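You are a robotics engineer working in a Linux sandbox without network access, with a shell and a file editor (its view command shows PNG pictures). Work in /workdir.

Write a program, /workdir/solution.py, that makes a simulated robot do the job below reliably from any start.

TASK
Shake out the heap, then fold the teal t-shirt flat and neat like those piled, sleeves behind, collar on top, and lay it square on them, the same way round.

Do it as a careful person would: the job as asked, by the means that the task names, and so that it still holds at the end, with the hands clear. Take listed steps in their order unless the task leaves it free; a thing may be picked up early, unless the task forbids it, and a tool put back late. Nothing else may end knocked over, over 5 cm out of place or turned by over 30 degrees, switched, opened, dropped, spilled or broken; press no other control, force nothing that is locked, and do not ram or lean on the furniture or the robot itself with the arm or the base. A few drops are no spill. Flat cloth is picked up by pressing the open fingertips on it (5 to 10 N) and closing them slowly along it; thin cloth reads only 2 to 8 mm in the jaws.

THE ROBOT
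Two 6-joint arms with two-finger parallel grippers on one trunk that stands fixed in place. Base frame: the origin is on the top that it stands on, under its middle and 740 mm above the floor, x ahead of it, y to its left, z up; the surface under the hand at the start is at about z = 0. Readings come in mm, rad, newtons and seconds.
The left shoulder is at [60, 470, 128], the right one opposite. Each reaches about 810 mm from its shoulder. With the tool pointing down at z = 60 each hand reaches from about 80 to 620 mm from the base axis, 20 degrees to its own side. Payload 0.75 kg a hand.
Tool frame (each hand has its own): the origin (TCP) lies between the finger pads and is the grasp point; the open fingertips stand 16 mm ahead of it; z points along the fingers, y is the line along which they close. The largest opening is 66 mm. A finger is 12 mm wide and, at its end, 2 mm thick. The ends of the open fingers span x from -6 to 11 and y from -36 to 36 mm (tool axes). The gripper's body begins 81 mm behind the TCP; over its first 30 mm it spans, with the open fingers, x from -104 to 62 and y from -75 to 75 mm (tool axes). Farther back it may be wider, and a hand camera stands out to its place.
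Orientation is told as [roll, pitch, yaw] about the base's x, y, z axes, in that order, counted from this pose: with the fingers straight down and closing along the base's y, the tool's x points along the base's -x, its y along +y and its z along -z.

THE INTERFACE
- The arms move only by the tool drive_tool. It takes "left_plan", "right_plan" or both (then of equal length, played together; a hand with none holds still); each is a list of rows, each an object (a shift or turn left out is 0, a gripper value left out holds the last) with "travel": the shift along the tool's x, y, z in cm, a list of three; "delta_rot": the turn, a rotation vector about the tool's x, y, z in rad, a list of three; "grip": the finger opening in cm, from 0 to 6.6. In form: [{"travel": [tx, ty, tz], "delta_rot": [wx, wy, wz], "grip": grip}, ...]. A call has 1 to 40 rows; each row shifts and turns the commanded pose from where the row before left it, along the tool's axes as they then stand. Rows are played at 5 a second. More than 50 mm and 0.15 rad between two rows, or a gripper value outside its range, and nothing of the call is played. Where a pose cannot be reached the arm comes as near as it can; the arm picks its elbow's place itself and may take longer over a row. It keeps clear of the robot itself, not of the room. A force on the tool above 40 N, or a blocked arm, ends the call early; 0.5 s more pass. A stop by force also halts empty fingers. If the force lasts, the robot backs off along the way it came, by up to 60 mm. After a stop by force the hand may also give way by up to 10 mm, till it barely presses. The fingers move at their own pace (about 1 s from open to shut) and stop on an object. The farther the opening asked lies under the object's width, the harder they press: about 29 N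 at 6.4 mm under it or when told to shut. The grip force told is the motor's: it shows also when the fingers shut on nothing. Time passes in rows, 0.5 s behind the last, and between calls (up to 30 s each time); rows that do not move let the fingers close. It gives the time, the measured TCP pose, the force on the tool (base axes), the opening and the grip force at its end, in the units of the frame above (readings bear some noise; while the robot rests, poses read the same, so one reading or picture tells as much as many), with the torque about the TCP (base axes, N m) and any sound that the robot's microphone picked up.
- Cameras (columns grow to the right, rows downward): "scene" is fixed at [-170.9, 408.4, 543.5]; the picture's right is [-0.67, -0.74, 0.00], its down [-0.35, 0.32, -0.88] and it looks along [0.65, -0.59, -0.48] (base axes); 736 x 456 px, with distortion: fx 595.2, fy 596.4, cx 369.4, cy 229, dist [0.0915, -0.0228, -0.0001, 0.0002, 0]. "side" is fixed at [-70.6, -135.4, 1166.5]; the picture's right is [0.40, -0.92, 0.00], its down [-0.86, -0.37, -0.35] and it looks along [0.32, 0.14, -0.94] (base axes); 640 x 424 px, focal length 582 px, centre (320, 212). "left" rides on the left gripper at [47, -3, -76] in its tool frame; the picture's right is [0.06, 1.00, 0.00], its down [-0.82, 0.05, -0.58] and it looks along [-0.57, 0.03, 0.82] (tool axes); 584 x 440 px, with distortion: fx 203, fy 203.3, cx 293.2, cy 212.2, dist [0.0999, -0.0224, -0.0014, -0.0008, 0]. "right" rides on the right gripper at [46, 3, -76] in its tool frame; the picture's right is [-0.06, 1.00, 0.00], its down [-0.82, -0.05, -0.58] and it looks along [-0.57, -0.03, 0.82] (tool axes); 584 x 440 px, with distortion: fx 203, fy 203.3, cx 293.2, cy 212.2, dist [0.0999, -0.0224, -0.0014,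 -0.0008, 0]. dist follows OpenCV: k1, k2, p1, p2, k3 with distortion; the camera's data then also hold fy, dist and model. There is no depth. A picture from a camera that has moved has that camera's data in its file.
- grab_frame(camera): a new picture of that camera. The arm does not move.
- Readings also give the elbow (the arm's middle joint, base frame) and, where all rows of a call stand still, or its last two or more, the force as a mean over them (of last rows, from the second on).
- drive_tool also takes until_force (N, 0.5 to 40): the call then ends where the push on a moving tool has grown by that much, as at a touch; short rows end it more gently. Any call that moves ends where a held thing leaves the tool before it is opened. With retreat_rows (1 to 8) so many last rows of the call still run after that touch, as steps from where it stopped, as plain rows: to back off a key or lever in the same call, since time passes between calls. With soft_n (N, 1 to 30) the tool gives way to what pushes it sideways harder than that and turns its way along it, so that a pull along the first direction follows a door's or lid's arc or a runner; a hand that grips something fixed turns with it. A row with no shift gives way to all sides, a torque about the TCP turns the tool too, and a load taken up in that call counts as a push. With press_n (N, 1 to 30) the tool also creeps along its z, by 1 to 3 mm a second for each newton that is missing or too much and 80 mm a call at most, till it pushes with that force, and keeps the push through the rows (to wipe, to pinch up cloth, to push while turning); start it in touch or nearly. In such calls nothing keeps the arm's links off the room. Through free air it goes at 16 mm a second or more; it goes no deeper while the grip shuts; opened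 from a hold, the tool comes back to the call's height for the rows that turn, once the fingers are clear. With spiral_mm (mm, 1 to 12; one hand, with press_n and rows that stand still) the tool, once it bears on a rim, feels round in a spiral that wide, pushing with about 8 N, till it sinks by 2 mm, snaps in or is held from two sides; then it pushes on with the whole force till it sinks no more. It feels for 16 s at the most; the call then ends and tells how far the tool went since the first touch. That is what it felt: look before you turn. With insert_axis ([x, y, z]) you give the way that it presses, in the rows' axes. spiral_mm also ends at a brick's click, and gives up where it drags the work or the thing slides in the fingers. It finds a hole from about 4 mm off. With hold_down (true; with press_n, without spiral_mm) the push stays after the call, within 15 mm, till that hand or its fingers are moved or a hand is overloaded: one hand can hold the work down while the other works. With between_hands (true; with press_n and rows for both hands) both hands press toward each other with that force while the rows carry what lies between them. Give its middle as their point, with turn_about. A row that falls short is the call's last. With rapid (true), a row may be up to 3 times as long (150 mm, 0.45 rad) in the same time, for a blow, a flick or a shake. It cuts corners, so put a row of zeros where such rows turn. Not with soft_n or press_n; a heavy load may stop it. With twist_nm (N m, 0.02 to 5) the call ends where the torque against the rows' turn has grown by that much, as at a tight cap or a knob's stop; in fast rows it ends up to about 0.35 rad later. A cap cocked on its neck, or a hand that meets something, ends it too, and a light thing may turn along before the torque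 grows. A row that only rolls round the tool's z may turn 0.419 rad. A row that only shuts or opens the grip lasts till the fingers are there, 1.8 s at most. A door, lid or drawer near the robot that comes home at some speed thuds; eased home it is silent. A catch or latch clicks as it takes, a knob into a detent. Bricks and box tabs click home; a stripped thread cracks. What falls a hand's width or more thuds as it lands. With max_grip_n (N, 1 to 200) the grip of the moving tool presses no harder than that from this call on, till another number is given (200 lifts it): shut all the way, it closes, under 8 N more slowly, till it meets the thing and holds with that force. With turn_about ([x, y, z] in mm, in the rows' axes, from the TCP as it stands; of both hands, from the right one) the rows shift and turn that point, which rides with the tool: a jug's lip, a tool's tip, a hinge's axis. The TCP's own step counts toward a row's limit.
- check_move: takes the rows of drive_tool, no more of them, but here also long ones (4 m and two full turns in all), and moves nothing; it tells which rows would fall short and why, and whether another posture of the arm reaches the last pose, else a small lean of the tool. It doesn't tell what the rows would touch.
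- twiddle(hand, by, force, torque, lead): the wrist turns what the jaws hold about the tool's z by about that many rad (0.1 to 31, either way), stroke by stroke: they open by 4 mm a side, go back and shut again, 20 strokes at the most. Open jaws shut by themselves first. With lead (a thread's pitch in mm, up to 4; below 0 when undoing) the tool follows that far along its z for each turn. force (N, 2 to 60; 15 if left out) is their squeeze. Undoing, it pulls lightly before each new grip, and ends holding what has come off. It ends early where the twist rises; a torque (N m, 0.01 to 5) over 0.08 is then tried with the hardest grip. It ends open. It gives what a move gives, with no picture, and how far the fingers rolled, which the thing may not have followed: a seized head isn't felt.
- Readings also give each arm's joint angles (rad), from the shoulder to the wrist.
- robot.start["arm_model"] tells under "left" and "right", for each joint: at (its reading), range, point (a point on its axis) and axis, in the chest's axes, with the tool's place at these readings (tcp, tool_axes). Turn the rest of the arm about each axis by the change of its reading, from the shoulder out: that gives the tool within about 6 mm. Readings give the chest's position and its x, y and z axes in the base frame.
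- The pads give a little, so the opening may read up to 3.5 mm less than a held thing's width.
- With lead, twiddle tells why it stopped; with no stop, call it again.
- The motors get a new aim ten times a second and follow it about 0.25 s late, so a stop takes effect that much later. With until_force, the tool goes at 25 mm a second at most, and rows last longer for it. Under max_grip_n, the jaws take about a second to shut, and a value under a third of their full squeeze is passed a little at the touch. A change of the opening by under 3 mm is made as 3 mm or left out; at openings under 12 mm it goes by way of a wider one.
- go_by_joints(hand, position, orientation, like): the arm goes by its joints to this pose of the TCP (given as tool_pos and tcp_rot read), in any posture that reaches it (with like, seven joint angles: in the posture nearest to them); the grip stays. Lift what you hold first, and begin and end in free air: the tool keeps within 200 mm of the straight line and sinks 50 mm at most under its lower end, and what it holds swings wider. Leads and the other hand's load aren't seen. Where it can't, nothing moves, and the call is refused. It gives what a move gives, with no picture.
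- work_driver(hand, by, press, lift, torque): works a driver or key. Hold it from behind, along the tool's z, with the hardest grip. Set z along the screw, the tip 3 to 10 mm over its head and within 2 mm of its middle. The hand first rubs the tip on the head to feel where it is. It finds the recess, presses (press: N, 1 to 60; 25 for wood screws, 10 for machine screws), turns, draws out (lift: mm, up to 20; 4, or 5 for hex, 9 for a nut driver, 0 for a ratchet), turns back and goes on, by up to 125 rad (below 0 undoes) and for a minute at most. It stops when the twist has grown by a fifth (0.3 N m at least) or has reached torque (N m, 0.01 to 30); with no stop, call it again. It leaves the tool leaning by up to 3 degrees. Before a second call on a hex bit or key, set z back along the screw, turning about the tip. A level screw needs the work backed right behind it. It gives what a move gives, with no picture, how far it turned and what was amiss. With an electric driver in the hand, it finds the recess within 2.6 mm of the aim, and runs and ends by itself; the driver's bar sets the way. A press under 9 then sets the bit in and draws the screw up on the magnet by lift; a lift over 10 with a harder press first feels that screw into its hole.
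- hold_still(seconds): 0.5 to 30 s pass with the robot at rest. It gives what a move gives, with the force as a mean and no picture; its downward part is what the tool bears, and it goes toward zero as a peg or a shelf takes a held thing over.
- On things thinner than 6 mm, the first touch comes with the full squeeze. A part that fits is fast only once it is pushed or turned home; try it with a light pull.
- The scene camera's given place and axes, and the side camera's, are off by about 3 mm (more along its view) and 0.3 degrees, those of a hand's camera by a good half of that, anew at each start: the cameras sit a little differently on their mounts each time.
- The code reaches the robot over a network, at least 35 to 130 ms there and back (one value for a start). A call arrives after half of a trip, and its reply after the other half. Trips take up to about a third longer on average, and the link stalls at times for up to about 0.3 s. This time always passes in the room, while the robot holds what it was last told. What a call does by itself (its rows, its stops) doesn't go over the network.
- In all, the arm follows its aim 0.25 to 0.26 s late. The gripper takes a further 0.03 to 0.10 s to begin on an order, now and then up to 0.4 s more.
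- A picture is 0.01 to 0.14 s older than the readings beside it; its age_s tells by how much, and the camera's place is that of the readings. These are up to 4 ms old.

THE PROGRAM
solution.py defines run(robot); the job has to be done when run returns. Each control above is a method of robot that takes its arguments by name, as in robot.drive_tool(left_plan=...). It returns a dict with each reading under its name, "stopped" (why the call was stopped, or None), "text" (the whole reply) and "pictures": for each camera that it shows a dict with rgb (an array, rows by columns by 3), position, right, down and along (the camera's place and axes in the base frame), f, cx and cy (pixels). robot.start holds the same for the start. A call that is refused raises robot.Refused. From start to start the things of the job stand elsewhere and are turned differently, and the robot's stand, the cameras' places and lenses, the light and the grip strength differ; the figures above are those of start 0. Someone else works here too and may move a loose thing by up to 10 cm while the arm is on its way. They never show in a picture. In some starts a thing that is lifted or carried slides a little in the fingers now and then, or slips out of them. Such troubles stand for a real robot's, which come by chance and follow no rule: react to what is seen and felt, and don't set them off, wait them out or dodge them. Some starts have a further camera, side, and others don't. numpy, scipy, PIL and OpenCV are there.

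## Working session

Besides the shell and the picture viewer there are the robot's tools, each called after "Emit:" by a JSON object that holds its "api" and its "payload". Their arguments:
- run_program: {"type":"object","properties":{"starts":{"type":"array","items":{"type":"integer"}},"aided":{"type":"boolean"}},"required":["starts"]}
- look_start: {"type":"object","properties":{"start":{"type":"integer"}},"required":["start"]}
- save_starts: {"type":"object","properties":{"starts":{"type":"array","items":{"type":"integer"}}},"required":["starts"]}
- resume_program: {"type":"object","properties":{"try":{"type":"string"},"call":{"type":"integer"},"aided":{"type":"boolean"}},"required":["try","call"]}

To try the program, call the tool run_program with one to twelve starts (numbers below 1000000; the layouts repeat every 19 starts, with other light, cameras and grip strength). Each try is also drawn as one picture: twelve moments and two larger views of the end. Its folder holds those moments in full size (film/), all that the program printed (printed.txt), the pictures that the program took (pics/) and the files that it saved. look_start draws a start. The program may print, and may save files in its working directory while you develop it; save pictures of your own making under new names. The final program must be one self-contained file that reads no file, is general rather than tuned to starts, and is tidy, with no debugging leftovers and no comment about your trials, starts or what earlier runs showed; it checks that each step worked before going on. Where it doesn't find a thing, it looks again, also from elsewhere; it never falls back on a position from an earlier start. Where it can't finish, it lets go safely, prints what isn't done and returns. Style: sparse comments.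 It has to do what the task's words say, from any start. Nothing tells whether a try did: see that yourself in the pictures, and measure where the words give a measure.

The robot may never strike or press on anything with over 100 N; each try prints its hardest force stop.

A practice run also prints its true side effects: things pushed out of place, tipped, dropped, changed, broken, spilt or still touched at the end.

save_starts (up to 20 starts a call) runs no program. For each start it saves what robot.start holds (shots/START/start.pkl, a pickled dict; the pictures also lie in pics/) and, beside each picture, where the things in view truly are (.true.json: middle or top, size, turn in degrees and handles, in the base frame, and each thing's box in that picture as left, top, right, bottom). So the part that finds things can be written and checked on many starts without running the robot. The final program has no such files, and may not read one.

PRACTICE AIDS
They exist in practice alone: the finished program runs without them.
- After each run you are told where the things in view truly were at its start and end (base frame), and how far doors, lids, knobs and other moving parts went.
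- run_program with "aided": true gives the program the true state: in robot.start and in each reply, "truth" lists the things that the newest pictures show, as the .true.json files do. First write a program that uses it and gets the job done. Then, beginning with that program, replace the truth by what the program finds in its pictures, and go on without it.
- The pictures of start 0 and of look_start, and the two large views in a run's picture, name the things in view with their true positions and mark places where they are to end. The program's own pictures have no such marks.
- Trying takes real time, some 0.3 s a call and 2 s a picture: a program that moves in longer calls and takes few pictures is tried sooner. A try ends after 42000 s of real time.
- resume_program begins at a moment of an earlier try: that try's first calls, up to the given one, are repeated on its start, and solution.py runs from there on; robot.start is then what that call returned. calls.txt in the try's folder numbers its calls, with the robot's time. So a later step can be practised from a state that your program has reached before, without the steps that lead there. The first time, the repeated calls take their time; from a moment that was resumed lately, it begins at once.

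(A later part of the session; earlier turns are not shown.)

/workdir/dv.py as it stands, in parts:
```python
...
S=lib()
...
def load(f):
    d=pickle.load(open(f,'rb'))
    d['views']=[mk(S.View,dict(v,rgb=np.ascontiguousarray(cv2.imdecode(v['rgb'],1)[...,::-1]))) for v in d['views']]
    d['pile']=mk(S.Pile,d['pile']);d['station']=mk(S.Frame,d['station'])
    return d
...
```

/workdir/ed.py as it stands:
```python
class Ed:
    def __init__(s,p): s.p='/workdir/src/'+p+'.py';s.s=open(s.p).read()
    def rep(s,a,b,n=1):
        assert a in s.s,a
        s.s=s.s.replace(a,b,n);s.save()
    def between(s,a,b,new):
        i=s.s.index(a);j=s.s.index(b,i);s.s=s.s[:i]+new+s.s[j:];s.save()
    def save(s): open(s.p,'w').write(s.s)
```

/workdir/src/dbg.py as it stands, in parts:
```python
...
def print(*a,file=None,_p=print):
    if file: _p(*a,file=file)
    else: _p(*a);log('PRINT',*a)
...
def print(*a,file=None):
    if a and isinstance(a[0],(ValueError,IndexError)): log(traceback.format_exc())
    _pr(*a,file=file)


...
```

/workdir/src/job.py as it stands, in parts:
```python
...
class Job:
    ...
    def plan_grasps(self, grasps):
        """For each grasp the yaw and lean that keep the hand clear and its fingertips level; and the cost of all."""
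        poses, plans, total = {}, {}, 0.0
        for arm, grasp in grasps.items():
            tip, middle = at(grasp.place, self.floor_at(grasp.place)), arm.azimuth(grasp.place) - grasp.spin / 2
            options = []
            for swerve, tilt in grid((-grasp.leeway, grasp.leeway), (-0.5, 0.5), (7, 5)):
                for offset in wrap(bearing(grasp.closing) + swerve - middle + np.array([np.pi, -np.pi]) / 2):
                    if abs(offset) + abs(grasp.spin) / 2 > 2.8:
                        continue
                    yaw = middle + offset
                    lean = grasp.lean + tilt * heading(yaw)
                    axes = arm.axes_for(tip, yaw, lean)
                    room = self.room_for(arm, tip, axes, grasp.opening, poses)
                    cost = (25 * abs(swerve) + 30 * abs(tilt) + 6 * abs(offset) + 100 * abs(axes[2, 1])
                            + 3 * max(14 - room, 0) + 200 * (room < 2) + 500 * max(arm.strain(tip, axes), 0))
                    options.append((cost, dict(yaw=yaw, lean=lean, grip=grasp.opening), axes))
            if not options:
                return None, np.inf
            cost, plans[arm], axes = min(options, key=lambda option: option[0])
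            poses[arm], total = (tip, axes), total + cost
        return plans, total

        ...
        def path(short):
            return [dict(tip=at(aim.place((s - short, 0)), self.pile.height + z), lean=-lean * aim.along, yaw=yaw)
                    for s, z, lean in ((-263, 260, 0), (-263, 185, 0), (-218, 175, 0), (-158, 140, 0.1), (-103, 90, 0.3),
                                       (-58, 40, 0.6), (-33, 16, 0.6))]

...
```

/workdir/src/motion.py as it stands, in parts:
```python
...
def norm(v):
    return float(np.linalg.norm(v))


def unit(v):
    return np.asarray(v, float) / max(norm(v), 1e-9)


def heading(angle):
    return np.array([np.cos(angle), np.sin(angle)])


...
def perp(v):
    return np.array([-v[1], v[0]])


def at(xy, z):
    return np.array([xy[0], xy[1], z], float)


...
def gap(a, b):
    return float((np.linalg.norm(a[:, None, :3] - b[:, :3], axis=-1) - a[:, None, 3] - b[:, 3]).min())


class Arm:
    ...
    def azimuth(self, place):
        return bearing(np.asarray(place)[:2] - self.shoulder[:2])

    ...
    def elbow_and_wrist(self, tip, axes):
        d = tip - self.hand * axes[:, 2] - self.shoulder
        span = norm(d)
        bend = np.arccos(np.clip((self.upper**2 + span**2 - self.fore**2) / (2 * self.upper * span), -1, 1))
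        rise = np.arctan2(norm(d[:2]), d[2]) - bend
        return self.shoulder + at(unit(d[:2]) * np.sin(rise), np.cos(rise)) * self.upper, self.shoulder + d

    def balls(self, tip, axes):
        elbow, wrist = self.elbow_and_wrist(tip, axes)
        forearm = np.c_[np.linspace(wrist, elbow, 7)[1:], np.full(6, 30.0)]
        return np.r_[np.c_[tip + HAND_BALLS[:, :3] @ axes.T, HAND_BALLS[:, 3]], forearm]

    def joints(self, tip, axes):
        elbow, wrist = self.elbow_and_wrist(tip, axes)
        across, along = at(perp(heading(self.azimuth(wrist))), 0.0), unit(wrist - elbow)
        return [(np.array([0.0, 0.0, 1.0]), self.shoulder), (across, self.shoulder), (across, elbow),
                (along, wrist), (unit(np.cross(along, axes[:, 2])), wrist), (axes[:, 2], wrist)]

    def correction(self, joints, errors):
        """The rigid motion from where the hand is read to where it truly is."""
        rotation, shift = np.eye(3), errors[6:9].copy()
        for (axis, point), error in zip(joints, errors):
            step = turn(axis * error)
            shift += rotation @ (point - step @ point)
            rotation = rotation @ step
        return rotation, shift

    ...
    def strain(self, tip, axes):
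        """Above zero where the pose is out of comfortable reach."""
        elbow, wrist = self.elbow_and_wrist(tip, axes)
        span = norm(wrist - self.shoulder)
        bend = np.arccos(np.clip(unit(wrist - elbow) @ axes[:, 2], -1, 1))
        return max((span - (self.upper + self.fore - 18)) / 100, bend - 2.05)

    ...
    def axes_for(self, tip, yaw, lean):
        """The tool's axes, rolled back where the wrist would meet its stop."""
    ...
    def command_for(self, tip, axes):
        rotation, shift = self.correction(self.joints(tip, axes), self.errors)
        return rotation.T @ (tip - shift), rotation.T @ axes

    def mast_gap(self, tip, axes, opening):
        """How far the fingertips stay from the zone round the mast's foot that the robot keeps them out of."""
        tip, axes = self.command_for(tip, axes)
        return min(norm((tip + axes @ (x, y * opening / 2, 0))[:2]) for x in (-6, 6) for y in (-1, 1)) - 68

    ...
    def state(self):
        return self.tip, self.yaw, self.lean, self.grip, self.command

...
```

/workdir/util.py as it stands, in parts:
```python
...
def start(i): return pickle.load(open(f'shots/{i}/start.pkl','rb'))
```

View /workdir/v/a.png

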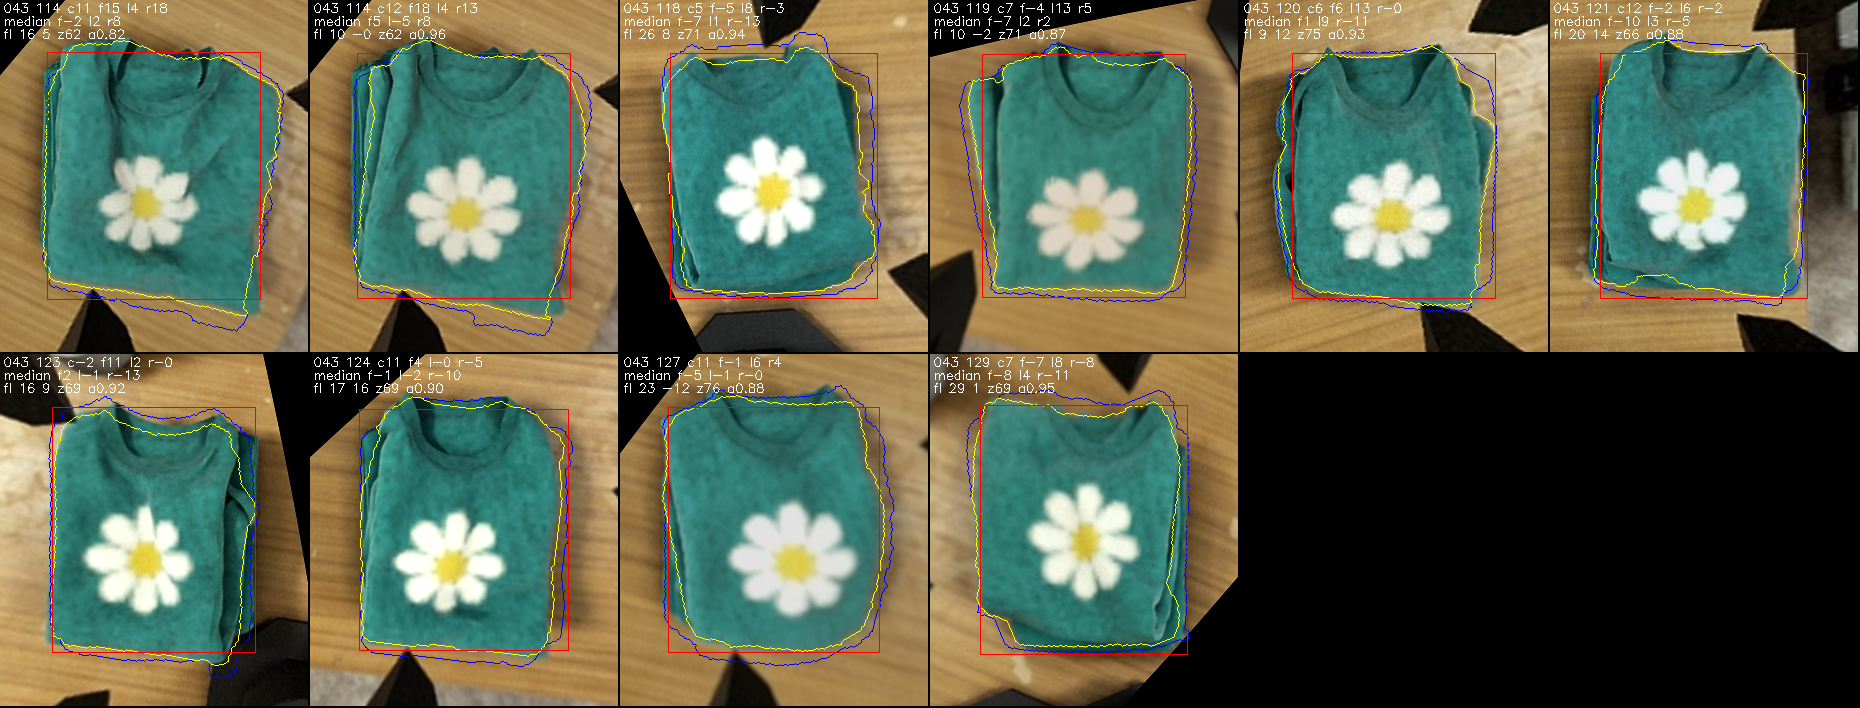

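```bash
cd /workdir; python rs.py 0.6 10 043_start117 043_start134 043_start128; grep -n "TEXT\|SETBACK\|BYJ" runs/043_start128/log.txt | cut -c1-220 | head -24
```

```text
16:  BYJOINTS left
28:  BYJOINTS right
214:  TEXT 144 3 rows left hand out of reach, approached as far as the arm can: row 3 (row 3: the arm can't take that pose from this posture; short by 7.0 mm and 0.017 rad)
216:  TEXT 145 3 rows left hand out of reach, approached as far as the arm can: row 1 (row 1: the arm can't take that pose from this posture; short by 11.0 mm and 0.017 rad)
218:  SETBACK pinch out of reach, approached as far as the arm can: row 1 (row 1: the arm can't take that pose from this posture
226:  BYJOINTS left
253:  TEXT 159 3 rows left hand out of reach, approached as far as the arm can: row 3 (row 3: the arm would meet the robot's body; short by 11.0 mm and 0.0 rad) stopped in row 3 (left hand): the force on the tool passed 
255:  SETBACK pinch stopped in row 3 (left hand): the force on the tool passed its limit at 40 N (the readings are from after the stop)
259:  TEXT 161 4 rows left hand out of reach, approached as far as the arm can: row 2 (row 2: the arm can't take that pose from this posture; short by 41.0 mm and 0.0 rad)
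261:  TEXT 162 6 rows left hand out of reach, approached as far as the arm can: row 2 (row 2: the arm can't take that pose from this posture; short by 29.0 mm and 0.07 rad)
267:  BYJOINTS left
269:  BYJOINTS right
296:  TEXT 176 3 rows left hand out of reach, approached as far as the arm can: row 3 (row 3: the arm would meet the robot's body; short by 14.0 mm and 0.017 rad) stopped in row 3 (left hand): the force on the tool passe
298:  SETBACK pinch stopped in row 3 (left hand): the force on the tool passed its limit at 46 N (the readings are from after the stop)
306:  BYJOINTS left
308:  BYJOINTS right
604:  TEXT 374 3 rows left hand out of reach, approached as far as the arm can: row 3 (row 3: the arm would meet the robot's body; short by 4.0 mm and 0.0 rad) stopped in row 3 (left hand): the force on the tool passed i
606:  SETBACK pinch stopped in row 3 (left hand): the force on the tool passed its limit at 58 N (the readings are from after the stop)
614:  BYJOINTS left
616:  BYJOINTS right
643:  TEXT 389 3 rows stopped in row 3 (left hand): the force on the tool passed its limit at 45 N (the readings are from after the stop); the commanded pose is now the measured one
645:  SETBACK pinch stopped in row 3 (left hand): the force on the tool passed its limit at 45 N (the readings are from after the stop)
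653:  BYJOINTS left
655:  BYJOINTS right
```

View /workdir/v/a.png

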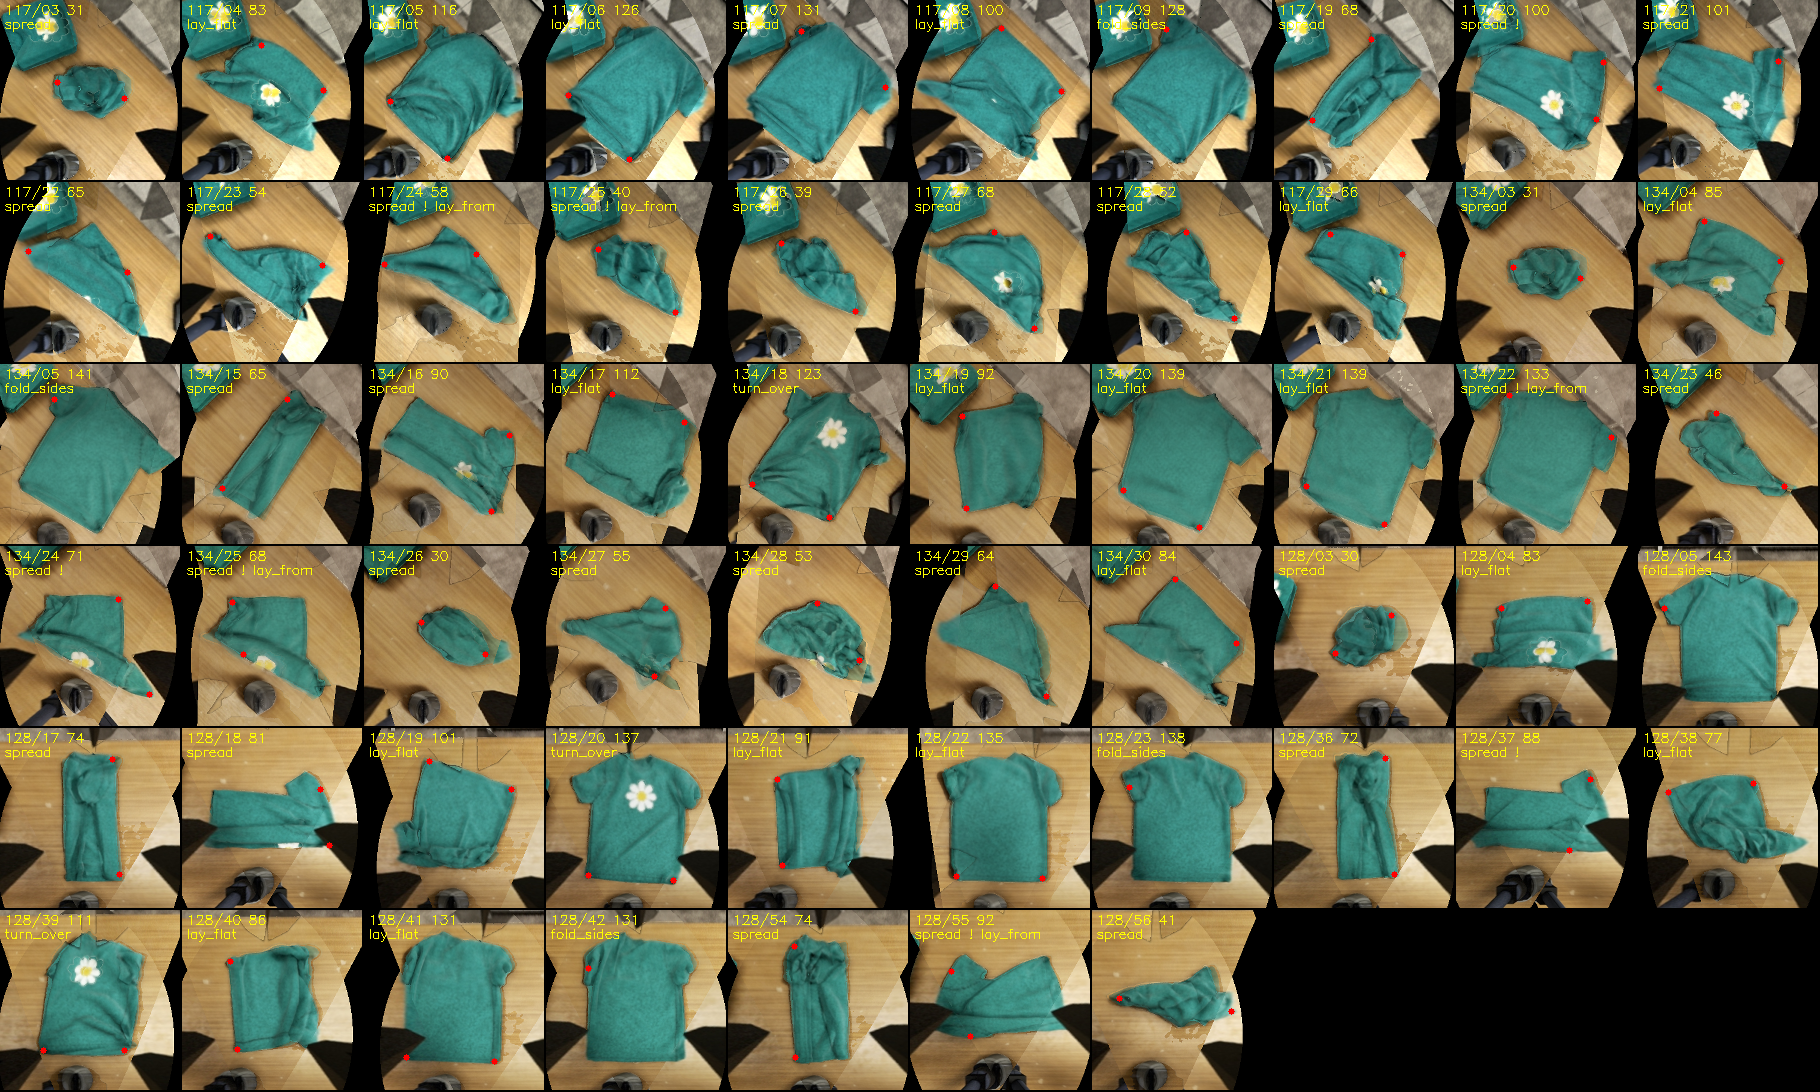

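```bash
cd /workdir; sed -n '196,300p' runs/043_start128/log.txt | grep -v "plan_grasps.*\[{[a-z]*:{[^}]*}}" | cut -c1-330; grep "^pile" runs/043_start128/log.txt | cut -c1-330
```

```text
> pinch call 139 [{left:G([88.  32.5],1,sp 0.0), right:G([ 88.  -94.6],1,sp 0.0)}]
< plan_grasps [{left:{yaw:-1.62, lean:[-0.  -0.7], grip:45}, right:{yaw:1.59, lean:[-0.   0.5], grip:45}}, 46.41]
  reg 150(1,1.3) 82(10,3.8)
  go 140 t216 real 2350  | l [ 88.  33. 135.] e [ 4.  1. -2.] F [-0. -1.  5.] o 44.9 | r [ 88. -95. 135.] e [-0. -5. -1.] F [0. 1. 5.] o 44.9
  reg - -
  TEXT 144 3 rows left hand out of reach, approached as far as the arm can: row 3 (row 3: the arm can't take that pose from this posture; short by 7.0 mm and 0.017 rad)
  go 144 t219 real 2363  | l [97. 40. 35.] e [ 4.  1. -1.] F [ 1. -2.  4.] o 44.9 | r [ 88. -95.  40.] e [-1. -3. -2.] F [-1.  3.  5.] o 44.9
  TEXT 145 3 rows left hand out of reach, approached as far as the arm can: row 1 (row 1: the arm can't take that pose from this posture; short by 11.0 mm and 0.017 rad)
  go 145 t220 real 2378  | l [97. 42. 33.] e [ 5.  1. -1.] F [ 1. -1.  6.] o 44.9 | r [ 88. -97.  28.] e [ 0.  0. -2.] F [1. 2. 6.] o 44.9
  SETBACK pinch out of reach, approached as far as the arm can: row 1 (row 1: the arm can't take that pose from this posture
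PRINT out of reach, approached as far as the arm can: row 1 (row 1: the arm can't take that pose from this posture
> recover call 145 []
  go 146 t221 real 2404  | l [97. 42. 33.] e [ 8.  3. -2.] F [-1.  1.  2.] o 44.9 | r [ 88. -97.  28.] e [-1. -1. -3.] F [-0.  4.  4.] o 44.9
  go 147 t223 real 2445  | l [ 97.  42. 140.] e [ -2.   2. -15.] F [ 1. -2. -8.] o 44.9
  go 148 t224 real 2474  | r [ 88. -97. 140.] e [ -2.  -4. -14.] F [ 0.  1. -7.] o 44.9
> observe call 148 [[299.6 -23.6], 5.00]
  go 149 t226 real 2476  | l [212. 156. 360.] e [-5.  2. -5.] F [-3.  6. -9.] o 65.9 | r [ 205. -200.  360.] e [-1.  2. -5.] F [-3. -6. -9.] o 65.9
  BYJOINTS left
    227.2 None [-0.7  0.2 -5.4]
< observe Sight(73588,white 0)
  dump 15 look calls 153
> fold_half call 153 [Frame([ 79.7 -28.2],1.2), 216.95]
> strip_frame call 153 [Frame([ 79.7 -28.2],1.2)]
< strip_frame Frame([ 82.7 -30.1],1.5)
> pinch call 153 [{left:G([88.  33.4],2,sp 0.0), right:G([ 88.  -96.9],2,sp 0.0)}]
< plan_grasps [{left:{yaw:-1.61, lean:[ 0.  -0.7], grip:45}, right:{yaw:1.60, lean:[-0.   0.5], grip:45}}, 46.27]
  reg 153(2,1.2) -
  go 154 t231 real 2484  | l [ 88.  33. 135.] e [ 3. -1. -3.] F [ 1. -1.  6.] o 44.9 | r [ 88. -97. 135.] e [ 3. -6.  0.] F [0. 2. 5.] o 44.5
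  reg - -
  go 158 t234 real 2491  | l [88. 33. 40.] e [ 15.  14. -13.] F [-1. -2.  5.] o 44.9 | r [ 88. -97.  40.] e [ 1. -3. -0.] F [-1.  2.  6.] o 44.5
  TEXT 159 3 rows left hand out of reach, approached as far as the arm can: row 3 (row 3: the arm would meet the robot's body; short by 11.0 mm and 0.0 rad) stopped in row 3 (left hand): the force on the tool passed its limit at 40 N (the readings are from after the stop); the commanded pose is now the measured one
  go 159 t236 real 2516 stopped in row 3 (left hand): the force on the tool passed its limit at 40 N (the readings | l [100.  48.  12.] e [0. 0. 0.] F [1. 2. 2.] o 45.1 | r [ 89. -96.  15.] e [0. 0. 0.] F [ 0. -2. -2.] o 44.7
  SETBACK pinch stopped in row 3 (left hand): the force on the tool passed its limit at 40 N (the readings are from after the stop)
PRINT stopped in row 3 (left hand): the force on the tool passed its limit at 40 N (the readings are from after the stop)
> recover call 159 []
  go 160 t237 real 2543  | l [100.  48.  12.] e [-0. -0.  0.] F [-0.  6.  1.] o 45.2 | r [ 89. -96.  15.] e [-0. -0.  0.] F [-1.  1. -3.] o 44.7
  TEXT 161 4 rows left hand out of reach, approached as far as the arm can: row 2 (row 2: the arm can't take that pose from this posture; short by 41.0 mm and 0.0 rad)
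  go 161 t238 real 2569  | l [110.  40.  23.] e [ -9.   8. -11.] F [ 2. -2. -5.] o 45.2
  TEXT 162 6 rows left hand out of reach, approached as far as the arm can: row 2 (row 2: the arm can't take that pose from this posture; short by 29.0 mm and 0.07 rad)
  go 163 t241 real 2628  | l [159.  90. 140.] e [-4.  5. -6.] F [ 1. -2. -8.] o 44.9
  go 163 t241 real 2628  | l [159.  90. 140.] e [-4.  5. -6.] F [ 1. -2. -8.] o 44.9
  go 164 t242 real 2655  | r [ 89. -96. 140.] e [ 0. -4. -8.] F [ 1. -0. -6.] o 44.5
> observe call 164 [[299.6 -23.6], 5.00]
  go 165 t244 real 2657  | l [212. 156. 360.] e [ 1. -0. -0.] F [-3.  8. -9.] o 65.9 | r [ 205. -200.  360.] e [ 0. -6.  1.] F [ -3.  -6. -11.] o 65.5
  BYJOINTS left
    244.8 None [ 1.   0.1 -2.8]
  BYJOINTS right
    245.6 None [ 0.4 -1.  -0.7]
< observe Sight(73456,white 0)
  dump 16 look calls 170
> fold_half call 170 [Frame([ 79.7 -28.2],1.2), 216.95]
> strip_frame call 170 [Frame([ 79.7 -28.2],1.2)]
< strip_frame Frame([ 82.3 -30.4],1.3)
> pinch call 170 [{left:G([88.  31.5],1,sp 0.0), right:G([ 88.  -96.9],1,sp 0.0)}]
< plan_grasps [{left:{yaw:-1.62, lean:[-0.  -0.7], grip:45}, right:{yaw:1.59, lean:[-0.   0.5], grip:45}}, 48.73]
  reg 154(2,1.2) 79(9,3.5)
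  go 171 t250 real 2666  | l [ 88.  31. 135.] e [ 0.  1. -1.] F [ 0. -1.  6.] o 44.9 | r [ 88. -97. 135.] e [-2.  0. -0.] F [1. 2. 5.] o 44.5
  reg - -
  go 175 t252 real 2671  | l [88. 31. 40.] e [ 15.  14. -11.] F [-1. -0.  4.] o 44.9 | r [ 88. -97.  40.] e [-1.  1.  0.] F [-0.  1.  5.] o 44.5
  TEXT 176 3 rows left hand out of reach, approached as far as the arm can: row 3 (row 3: the arm would meet the robot's body; short by 14.0 mm and 0.017 rad) stopped in row 3 (left hand): the force on the tool passed its limit at 46 N (the readings are from after the stop); the commanded pose is now the measured one
  go 176 t254 real 2694 stopped in row 3 (left hand): the force on the tool passed its limit at 46 N (the readings | l [95. 48. 12.] e [0. 0. 0.] F [-1. -1. -1.] o 44.9 | r [ 88. -94.  15.] e [0. 0. 0.] F [ 2. -1. -1.] o 44.5
  SETBACK pinch stopped in row 3 (left hand): the force on the tool passed its limit at 46 N (the readings are from after the stop)
PRINT stopped in row 3 (left hand): the force on the tool passed its limit at 46 N (the readings are from after the stop)
> recover call 176 []
pile Pile([345.7 370.7],-15.5,223x188x34,fl [386.8 358.8]) station Frame([ 82.2 -30.3],-1.2) (array([ 0.1,  0.3, -0.3,  0.4,  3.9,  1.8]), array([9.9, 0.3, 0.9])) (array([ 0.2, -0.2,  0.2,  0.4, -1.3, -2. ]), array([-2.2, -3.3,  3.6]))
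```

```bash
cd /workdir; ls runs/043_start128 | grep -v pkl; sed -n '144,146p' runs/043_start128/calls.txt | cut -c1-400; cat > /tmp/b.py <<'EOF'
import sys; sys.path.insert(0,'/workdir')
from dv import *
np.set_printoptions(precision=2,suppress=True)
s0=pickle.load(open('/workdir/shots/0/start.pkl','rb'))
class R: start=s0;Refused=Exception
j=S.Job(R());st=pickle.load(open('/workdir/runs/043_start128/state.pkl','rb'))
a=j.left;a.errors=st['arms'][0][0]
print(a.upper,a.fore,a.hand,s0['arm_model']['left']['range'])
for lean in (.5,.625,.75):
  for z in (135,80,40,0):
    tip=np.array([88,33.,z]);ax=a.axes_for(tip,-1.62,np.array([0,-.5])+(lean-.5)*S.heading(-1.62));t,x=a.command_for(tip,ax)
    e,w=a.elbow_and_wrist(t,x);f=S.unit(w-e);across=S.at(S.perp(S.heading(a.azimuth(w))),0)
    print(lean,z,t,'bend in plane %.2f lateral %.2f'%(np.cross(f,x[:,2])@across,x[:,2]@across),'mast %.0f'%a.mast_gap(tip,ax,45),'gap %.0f'%S.gap(a.balls(tip,ax),a.fixed))
EOF
python /tmp/b.py; grep -h -A1 "^> pinch.*left.*right" runs/043_*/log.txt | grep -B1 "lean:\[[- 0.]*-0.[678]\]" | cut -c1-150 | head -20
```

```text
calls.txt
film
film.png
log.txt
pics
printed.txt
solution.py
144 218.7 s drive_tool
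145 219.6 s drive_tool
146 220.8 s drive_tool
305.84447027860415 300.0170828469606 215.72653804639987 [[-3.05433, 3.05433], [-1.81514, 1.22173], [0.0, 0.0], [0.03491, 3.10669], [-3.05433, 3.05433], [-1.8326, 2.19911], [-3.05433, 3.05433]]
0.5 135 [ 78.39  21.28 141.71] bend in plane 0.60 lateral -0.02 mast -10 gap 66
0.5 80 [78.96 21.32 86.78] bend in plane 0.44 lateral -0.02 mast -9 gap 53
0.5 40 [79.55 21.36 46.84] bend in plane 0.32 lateral -0.02 mast -9 gap 38
0.5 0 [80.49 21.47  6.86] bend in plane 0.19 lateral -0.01 mast -8 gap 30
0.625 135 [ 79.47  22.4  143.04] bend in plane 0.44 lateral -0.03 mast -8 gap 73
0.625 80 [80.71 22.56 87.99] bend in plane 0.26 lateral -0.03 mast -7 gap 53
0.625 40 [82.63 22.98 47.7 ] bend in plane 0.13 lateral -0.02 mast -5 gap 38
0.625 0 [88.65 26.36  5.01] bend in plane 0.01 lateral 0.01 mast 1 gap 32
0.75 135 [ 81.52  23.86 143.96] bend in plane 0.27 lateral -0.04 mast -6 gap 76
0.75 80 [85.76 25.24 87.52] bend in plane 0.08 lateral -0.02 mast -1 gap 53
0.75 40 [91.44 36.08 37.19] bend in plane -0.00 lateral 0.01 mast 8 gap 38
0.75 0 [82.79 43.86 -9.15] bend in plane -0.10 lateral -0.03 mast 4 gap 33
> pinch call 139 [{left:G([91.8 50.8],-2,sp 0.0), right:G([ 83.9 -79.1],-2,sp 0.0)}]
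< plan_grasps [{left:{yaw:-1.60, lean:[-0.  -0.7], grip:45}, right:{yaw:1.54, lean:[0.  0.5], grip:45}}, 8.32]
--
> pinch call 139 [{left:G([88.  32.5],1,sp 0.0), right:G([ 88.  -94.6],1,sp 0.0)}]
< plan_grasps [{left:{yaw:-1.62, lean:[-0.  -0.7], grip:45}, right:{yaw:1.59, lean:[-0.   0.5], grip:45}}, 46.41]
--
> pinch call 153 [{left:G([88.  33.4],2,sp 0.0), right:G([ 88.  -96.9],2,sp 0.0)}]
< plan_grasps [{left:{yaw:-1.61, lean:[ 0.  -0.7], grip:45}, right:{yaw:1.60, lean:[-0.   0.5], grip:45}}, 46.27]
--
> pinch call 170 [{left:G([88.  31.5],1,sp 0.0), right:G([ 88.  -96.9],1,sp 0.0)}]
< plan_grasps [{left:{yaw:-1.62, lean:[-0.  -0.7], grip:45}, right:{yaw:1.59, lean:[-0.   0.5], grip:45}}, 48.73]
--
> pinch call 368 [{left:G([101.9  34.8],2,sp 0.0), right:G([ 109.9 -101.2],2,sp 0.0)}]
< plan_grasps [{left:{yaw:-1.53, lean:[ 0.  -0.7], grip:45}, right:{yaw:1.61, lean:[-0.   0.5], grip:45}}, 8.88]
--
> pinch call 383 [{left:G([101.6  32.9],2,sp 0.0), right:G([ 109.7 -108. ],2,sp 0.0)}]
< plan_grasps [{left:{yaw:-1.53, lean:[ 0.  -0.7], grip:45}, right:{yaw:1.61, lean:[-0.   0.5], grip:45}}, 10.00]
--
> pinch call 398 [{left:G([101.6  32.9],2,sp 0.0), right:G([ 108.2 -110.1],2,sp 0.0)}]
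< plan_grasps [{left:{yaw:-1.53, lean:[ 0.  -0.7], grip:45}, right:{yaw:1.61, lean:[-0.   0.5], grip:45}}, 10.02]
```

```bash
cd /workdir; cat > /tmp/p4.py <<'EOF'
import sys; sys.path.insert(0,'/workdir')
from ed import Ed
m=Ed('motion')
m.between('    def joints(self, tip, axes):','    def correction(','''    def hinge(self, tip, axes):
        """The axis about which the wrist is bent, as long as the sine of its bend."""
        elbow, wrist = self.elbow_and_wrist(tip, axes)
        return np.cross(unit(wrist - elbow), axes[:, 2])

    def joints(self, tip, axes):
        elbow, wrist = self.elbow_and_wrist(tip, axes)
        across, hinge = at(perp(heading(self.azimuth(wrist))), 0.0), self.hinge(tip, axes)
        # A wrist that is nearly straight keeps its hinge level.
        tilted = hinge - (hinge @ across) * across
        hinge = unit(tilted + max(hinge @ across, 0.25 - norm(tilted), 0) * across)
        return [(np.array([0.0, 0.0, 1.0]), self.shoulder), (across, self.shoulder), (across, elbow),
                (unit(wrist - elbow), wrist), (hinge, wrist), (axes[:, 2], wrist)]

''')
m.rep('''        elbow, wrist = self.elbow_and_wrist(tip, axes)
        hinge = np.cross(unit(wrist - elbow), axes[:, 2])
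        roll =''','''        hinge = self.hinge(tip, axes)
        roll =''')
j=Ed('job')
j.rep('''                            + 3 * max(14 - room, 0) + 200 * (room < 2) + 500 * max(arm.strain(tip, axes), 0))''','''                            + 3 * max(14 - room, 0) + 200 * (room < 2) + 500 * max(arm.strain(tip, axes), 0)
                            + 600 * max(0.18 - norm(arm.hinge(*arm.command_for(tip, axes))), 0))''')
EOF
python /tmp/p4.py; python /tmp/b.py; python fv.py 0.85 10 043_start134 043_start117 043_start128 043_start114
```

```text
305.84447027860415 300.0170828469606 215.72653804639987 [[-3.05433, 3.05433], [-1.81514, 1.22173], [0.0, 0.0], [0.03491, 3.10669], [-3.05433, 3.05433], [-1.8326, 2.19911], [-3.05433, 3.05433]]
0.5 135 [ 78.39  21.28 141.71] bend in plane 0.60 lateral -0.02 mast -10 gap 66
0.5 80 [78.96 21.32 86.78] bend in plane 0.44 lateral -0.02 mast -9 gap 53
0.5 40 [79.55 21.36 46.84] bend in plane 0.32 lateral -0.02 mast -9 gap 38
0.5 0 [80.49 21.47  6.86] bend in plane 0.19 lateral -0.01 mast -8 gap 30
0.625 135 [ 79.47  22.4  143.04] bend in plane 0.44 lateral -0.03 mast -8 gap 73
0.625 80 [80.71 22.56 87.99] bend in plane 0.26 lateral -0.03 mast -7 gap 53
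0.625 40 [82.63 22.98 47.7 ] bend in plane 0.13 lateral -0.02 mast -5 gap 38
0.625 0 [83.05 23.05  7.76] bend in plane -0.01 lateral -0.02 mast -5 gap 32
0.75 135 [ 81.52  23.86 143.96] bend in plane 0.27 lateral -0.04 mast -6 gap 76
0.75 80 [84.74 24.78 88.03] bend in plane 0.07 lateral -0.03 mast -3 gap 53
0.75 40 [85.02 24.86 48.09] bend in plane -0.08 lateral -0.03 mast -2 gap 38
0.75 0 [85.16 24.9   8.19] bend in plane -0.22 lateral -0.03 mast -2 gap 33
```

View /workdir/v/a.png

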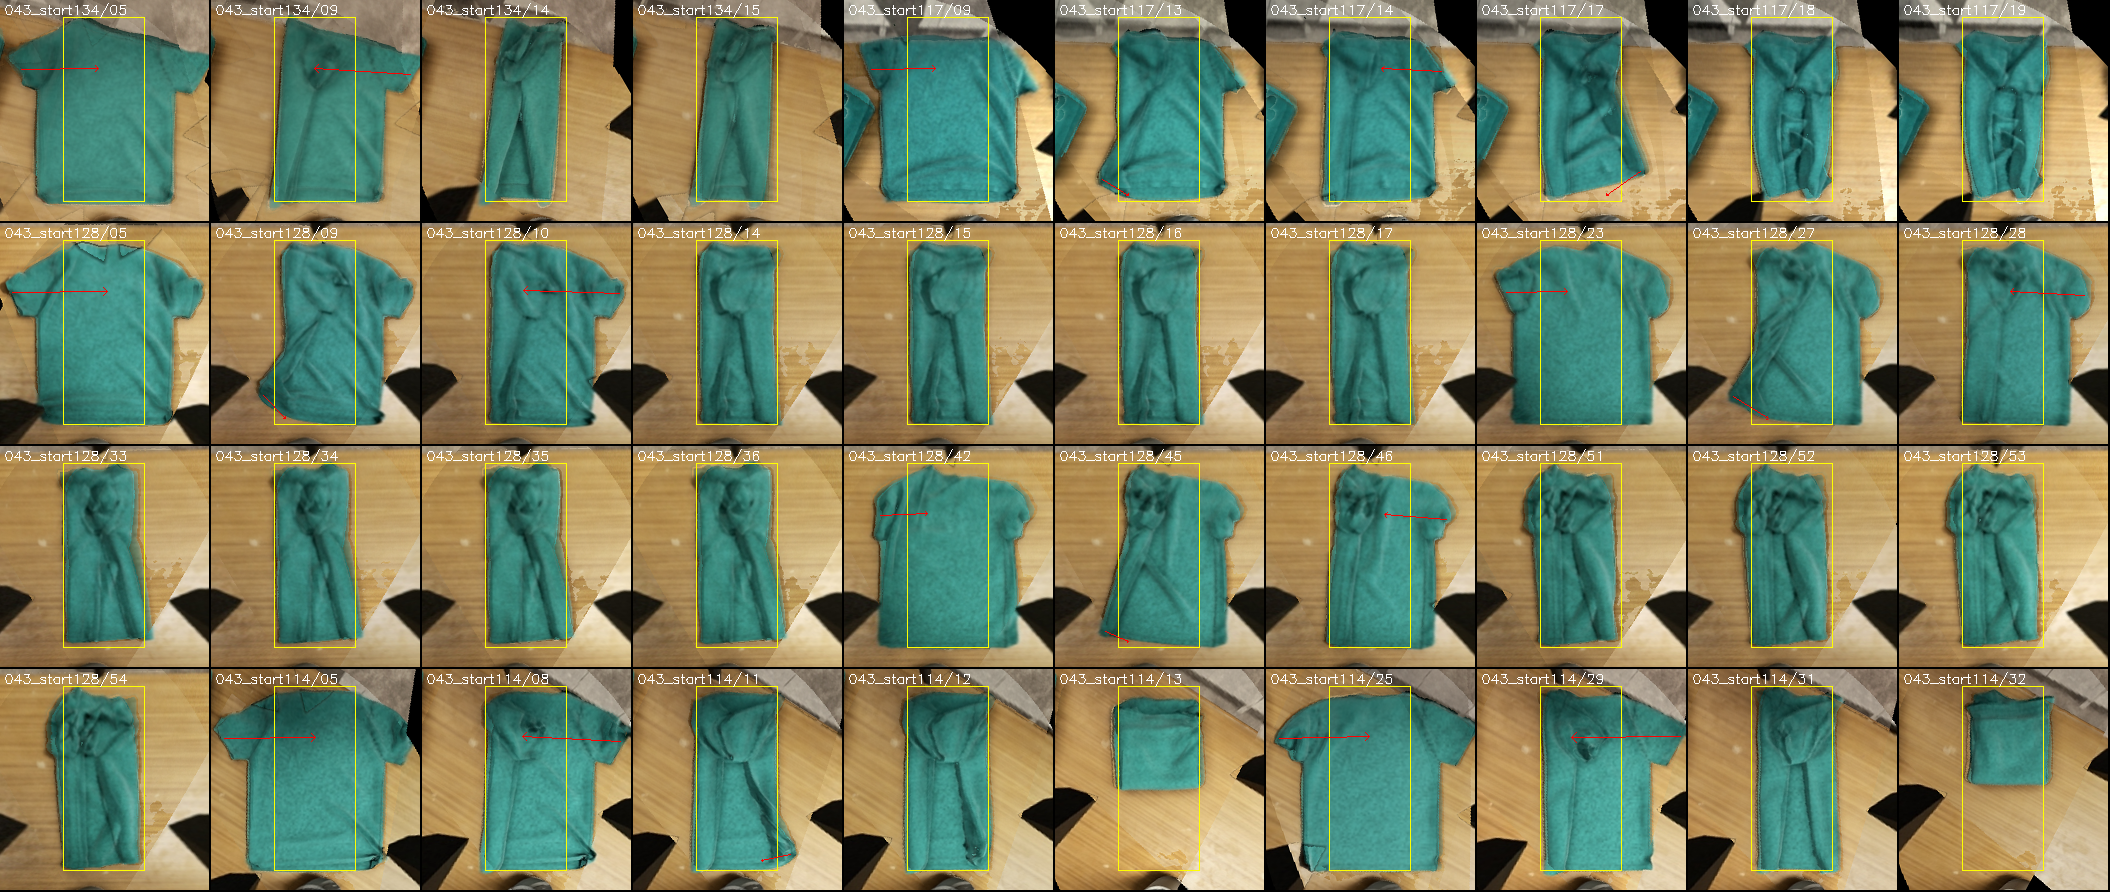

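```bash
cd /workdir; sed -n '/> fold_sides/,/SETBACK/p' runs/043_start134/log.txt | head -90 | grep -v "plan_grasps\|dump\|observe" | cut -c1-170; python dv.py 4 1.3 330 043_start134/06 043_start134/07 043_start134/08 043_start134/10 043_start134/11 043_start134/12 043_start134/13 043_start134/14 043_start134/19 043_start134/20 043_start134/21 043_start134/22
```

```text
> fold_sides call 80 [Frame([ 73.1 -14. ],-30.2)]
> fold_side call 80 [Frame([ 73.1 -14. ],-30.2), 1]
> fold_sleeve call 80 [Frame([ 73.1 -14. ],-30.2), 1]
> carry_over call 80 [Frame([ 73.1 -14. ],-30.2), 1, [312.  194.2], [315.   13.8]]
> pinch call 80 [{right:G([440.4  -3. ],-119,sp 0.1)}]
  reg 39(50,41.2) 69(10,6.5)
  go 81 t135 real 925  | l [290. 410. 300.] e [ 2. -5.  2.] F [ 1. -0.  4.] o 66.0 | r [440.  -3. 135.] e [-1. -3. -8.] F [1. 0. 6.] o 45.0
  reg -
  go 83 t137 real 931  | r [440.  -3.  40.] e [ -3.  -6. -13.] F [-14. -15.  -1.] o 45.0
  TEXT 84 3 rows right hand out of reach, approached as far as the arm can: row 3 (row 3: joint 2 at its end (1 is at the shoulder); short by 6.0 mm and 0.017 rad)
  go 84 t138 real 954  | r [440.  -4.   2.] e [ 0. -1.  5.] F [0. 1. 9.] o 45.3
  go 85 t141 real 1016  | r [440.  -4.  -0.] e [ 1. -0.  6.] F [12. 12. 10.] o 2.2
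  TEXT 86 12 rows right hand out of reach, approached as far as the arm can: row 2 (row 2: the arm is stretched; short by 10.0 mm and 0.0 rad)
  go 87 t145 real 1103  | r [ 352. -160.   42.] e [-1.  1. -2.] F [ 8.  7. -3.] o 2.2
  go 87 t145 real 1103  | r [ 352. -160.   42.] e [-1.  1. -2.] F [ 8.  7. -3.] o 2.2
< carry_over right
> crease_excess call 87 [Frame([ 73.1 -14. ],-30.2), 1]
< crease_excess 15.01
  reg 137(7,1.6) -
  go 90 t146 real 1155  | r [ 339. -184.   42.] e [-1.  1. -3.] F [ 7.  8. -3.] o 2.2
> crease_excess call 90 [Frame([ 73.1 -14. ],-30.2), 1]
< crease_excess 7.01
  reg 154(8,2.2) -
  go 93 t148 real 1207  | r [ 332. -195.   42.] e [-2.  1. -2.] F [ 8.  6. -3.] o 2.2
> crease_excess call 93 [Frame([ 73.1 -14. ],-30.2), 1]
< crease_excess 1.01
  reg 153(8,1.9) -
  go 96 t150 real 1256  | r [ 329. -200.   18.] e [1. 2. 6.] F [1. 1. 5.] o 2.2
  go 97 t153 real 1339  | r [ 317. -222.  128.] e [-0. -1. -3.] F [ 2.  0. -7.] o 28.2
< fold_sleeve True
  go 98 t157 real 1347  | l [200.  65. 360.] e [ 1. -0. -4.] F [ -5.  13. -13.] o 66.0 | r [ 162. -297.  360.] e [6. 4. 2.] F [ 1.  1. -6.] o 66.0
  BYJOINTS right
    157.4 None [ 1.   0.4 -2.3]
  reg 59(83,42.0) 81(10,6.4)
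  go 102 t160 real 1352  | l [297. 170. 360.] e [ 5. -2. -5.] F [ 9. -6.  7.] o 66.0 | r [ 208. -350.  360.] e [-1. -1. -4.] F [-3.  1. -5.] o 66.0
  reg 53(4,6.2) 147(8,3.1)
  go 105 t163 real 1357  | l [160. 137. 360.] e [-3. -3. -3.] F [  4. -11.   8.] o 66.0 | r [  97. -282.  360.] e [ 0. -0. -5.] F [ 1. -2. -8.] o 66.0
> fold_hem call 107 [Frame([77.5 -6.4],-33.2), 1]
< fold_hem False
> tuck call 107 [Frame([77.5 -6.4],-33.2), 1]
< tuck False
> tuck call 107 [Frame([77.5 -6.4],-33.2), 1]
< tuck False
< fold_side Frame([77.5 -6.4],-33.2)
> fold_side call 107 [Frame([77.5 -6.4],-33.2), -1]
> fold_sleeve call 107 [Frame([77.5 -6.4],-33.2), -1]
> carry_over call 107 [Frame([77.5 -6.4],-33.2), -1, [312.  216.6], [315.   -8.6]]
> pinch call 107 [{right:G([ 220.1 -358.5],56,sp -0.2)}]
  reg 54(4,2.3) 76(9,5.1)
  go 108 t167 real 1363  | l [290. 410. 300.] e [-1.  3.  2.] F [-2. -0. -0.] o 66.0 | r [ 220. -358.  135.] e [ 1.  1. -2.] F [-1.  0.  4.] o 45.0
  reg -
  go 110 t169 real 1366  | r [ 220. -358.   40.] e [ 1.  1. -0.] F [0. 0. 5.] o 45.0
  go 111 t170 real 1378  | r [ 220. -358.    3.] e [1. 1. 4.] F [-2. -2. 22.] o 44.3
  go 112 t173 real 1458  | r [ 220. -358.    3.] e [4. 4. 5.] F [-3. -1. 19.] o 2.2
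  go 113 t176 real 1544  | r [ 346. -172.   42.] e [-4. -4. -6.] F [-10. -11.  -1.] o 2.2
< carry_over right
> crease_excess call 113 [Frame([77.5 -6.4],-33.2), -1]
< crease_excess 14.01
  reg 148(8,2.0) -
  go 116 t178 real 1608  | r [ 360. -151.   42.] e [-3. -4. -6.] F [-12. -13.  -1.] o 2.2
> crease_excess call 116 [Frame([77.5 -6.4],-33.2), -1]
< crease_excess 8.01
  reg 149(8,2.0) -
  go 119 t180 real 1664  | r [ 368. -138.   42.] e [-3. -4. -7.] F [-14. -15.   0.] o 2.2
> crease_excess call 119 [Frame([77.5 -6.4],-33.2), -1]
< crease_excess 6.01
  reg 152(6,1.2) -
  go 122 t181 real 1713  | r [ 373. -129.   42.] e [-2. -4. -7.] F [-15. -17.  -0.] o 2.2
> crease_excess call 122 [Frame([77.5 -6.4],-33.2), -1]
< crease_excess 1.01
  reg 149(9,2.3) -
  go 125 t183 real 1770  | r [ 377. -124.   26.] e [-2. -4. -7.] F [-15. -18.  -0.] o 2.2
  go 126 t185 real 1818  | r [ 390. -103.  136.] e [ -2.  -2. -23.] F [ 8.  8. -3.] o 28.2
< fold_sleeve True
  go 127 t189 real 1821  | l [200.  63. 360.] e [-3.  4. -3.] F [ -5.  12. -14.] o 66.0 | r [ 160. -299.  360.] e [ 1. -0. -1.] F [2. 3. 3.] o 66.0
```

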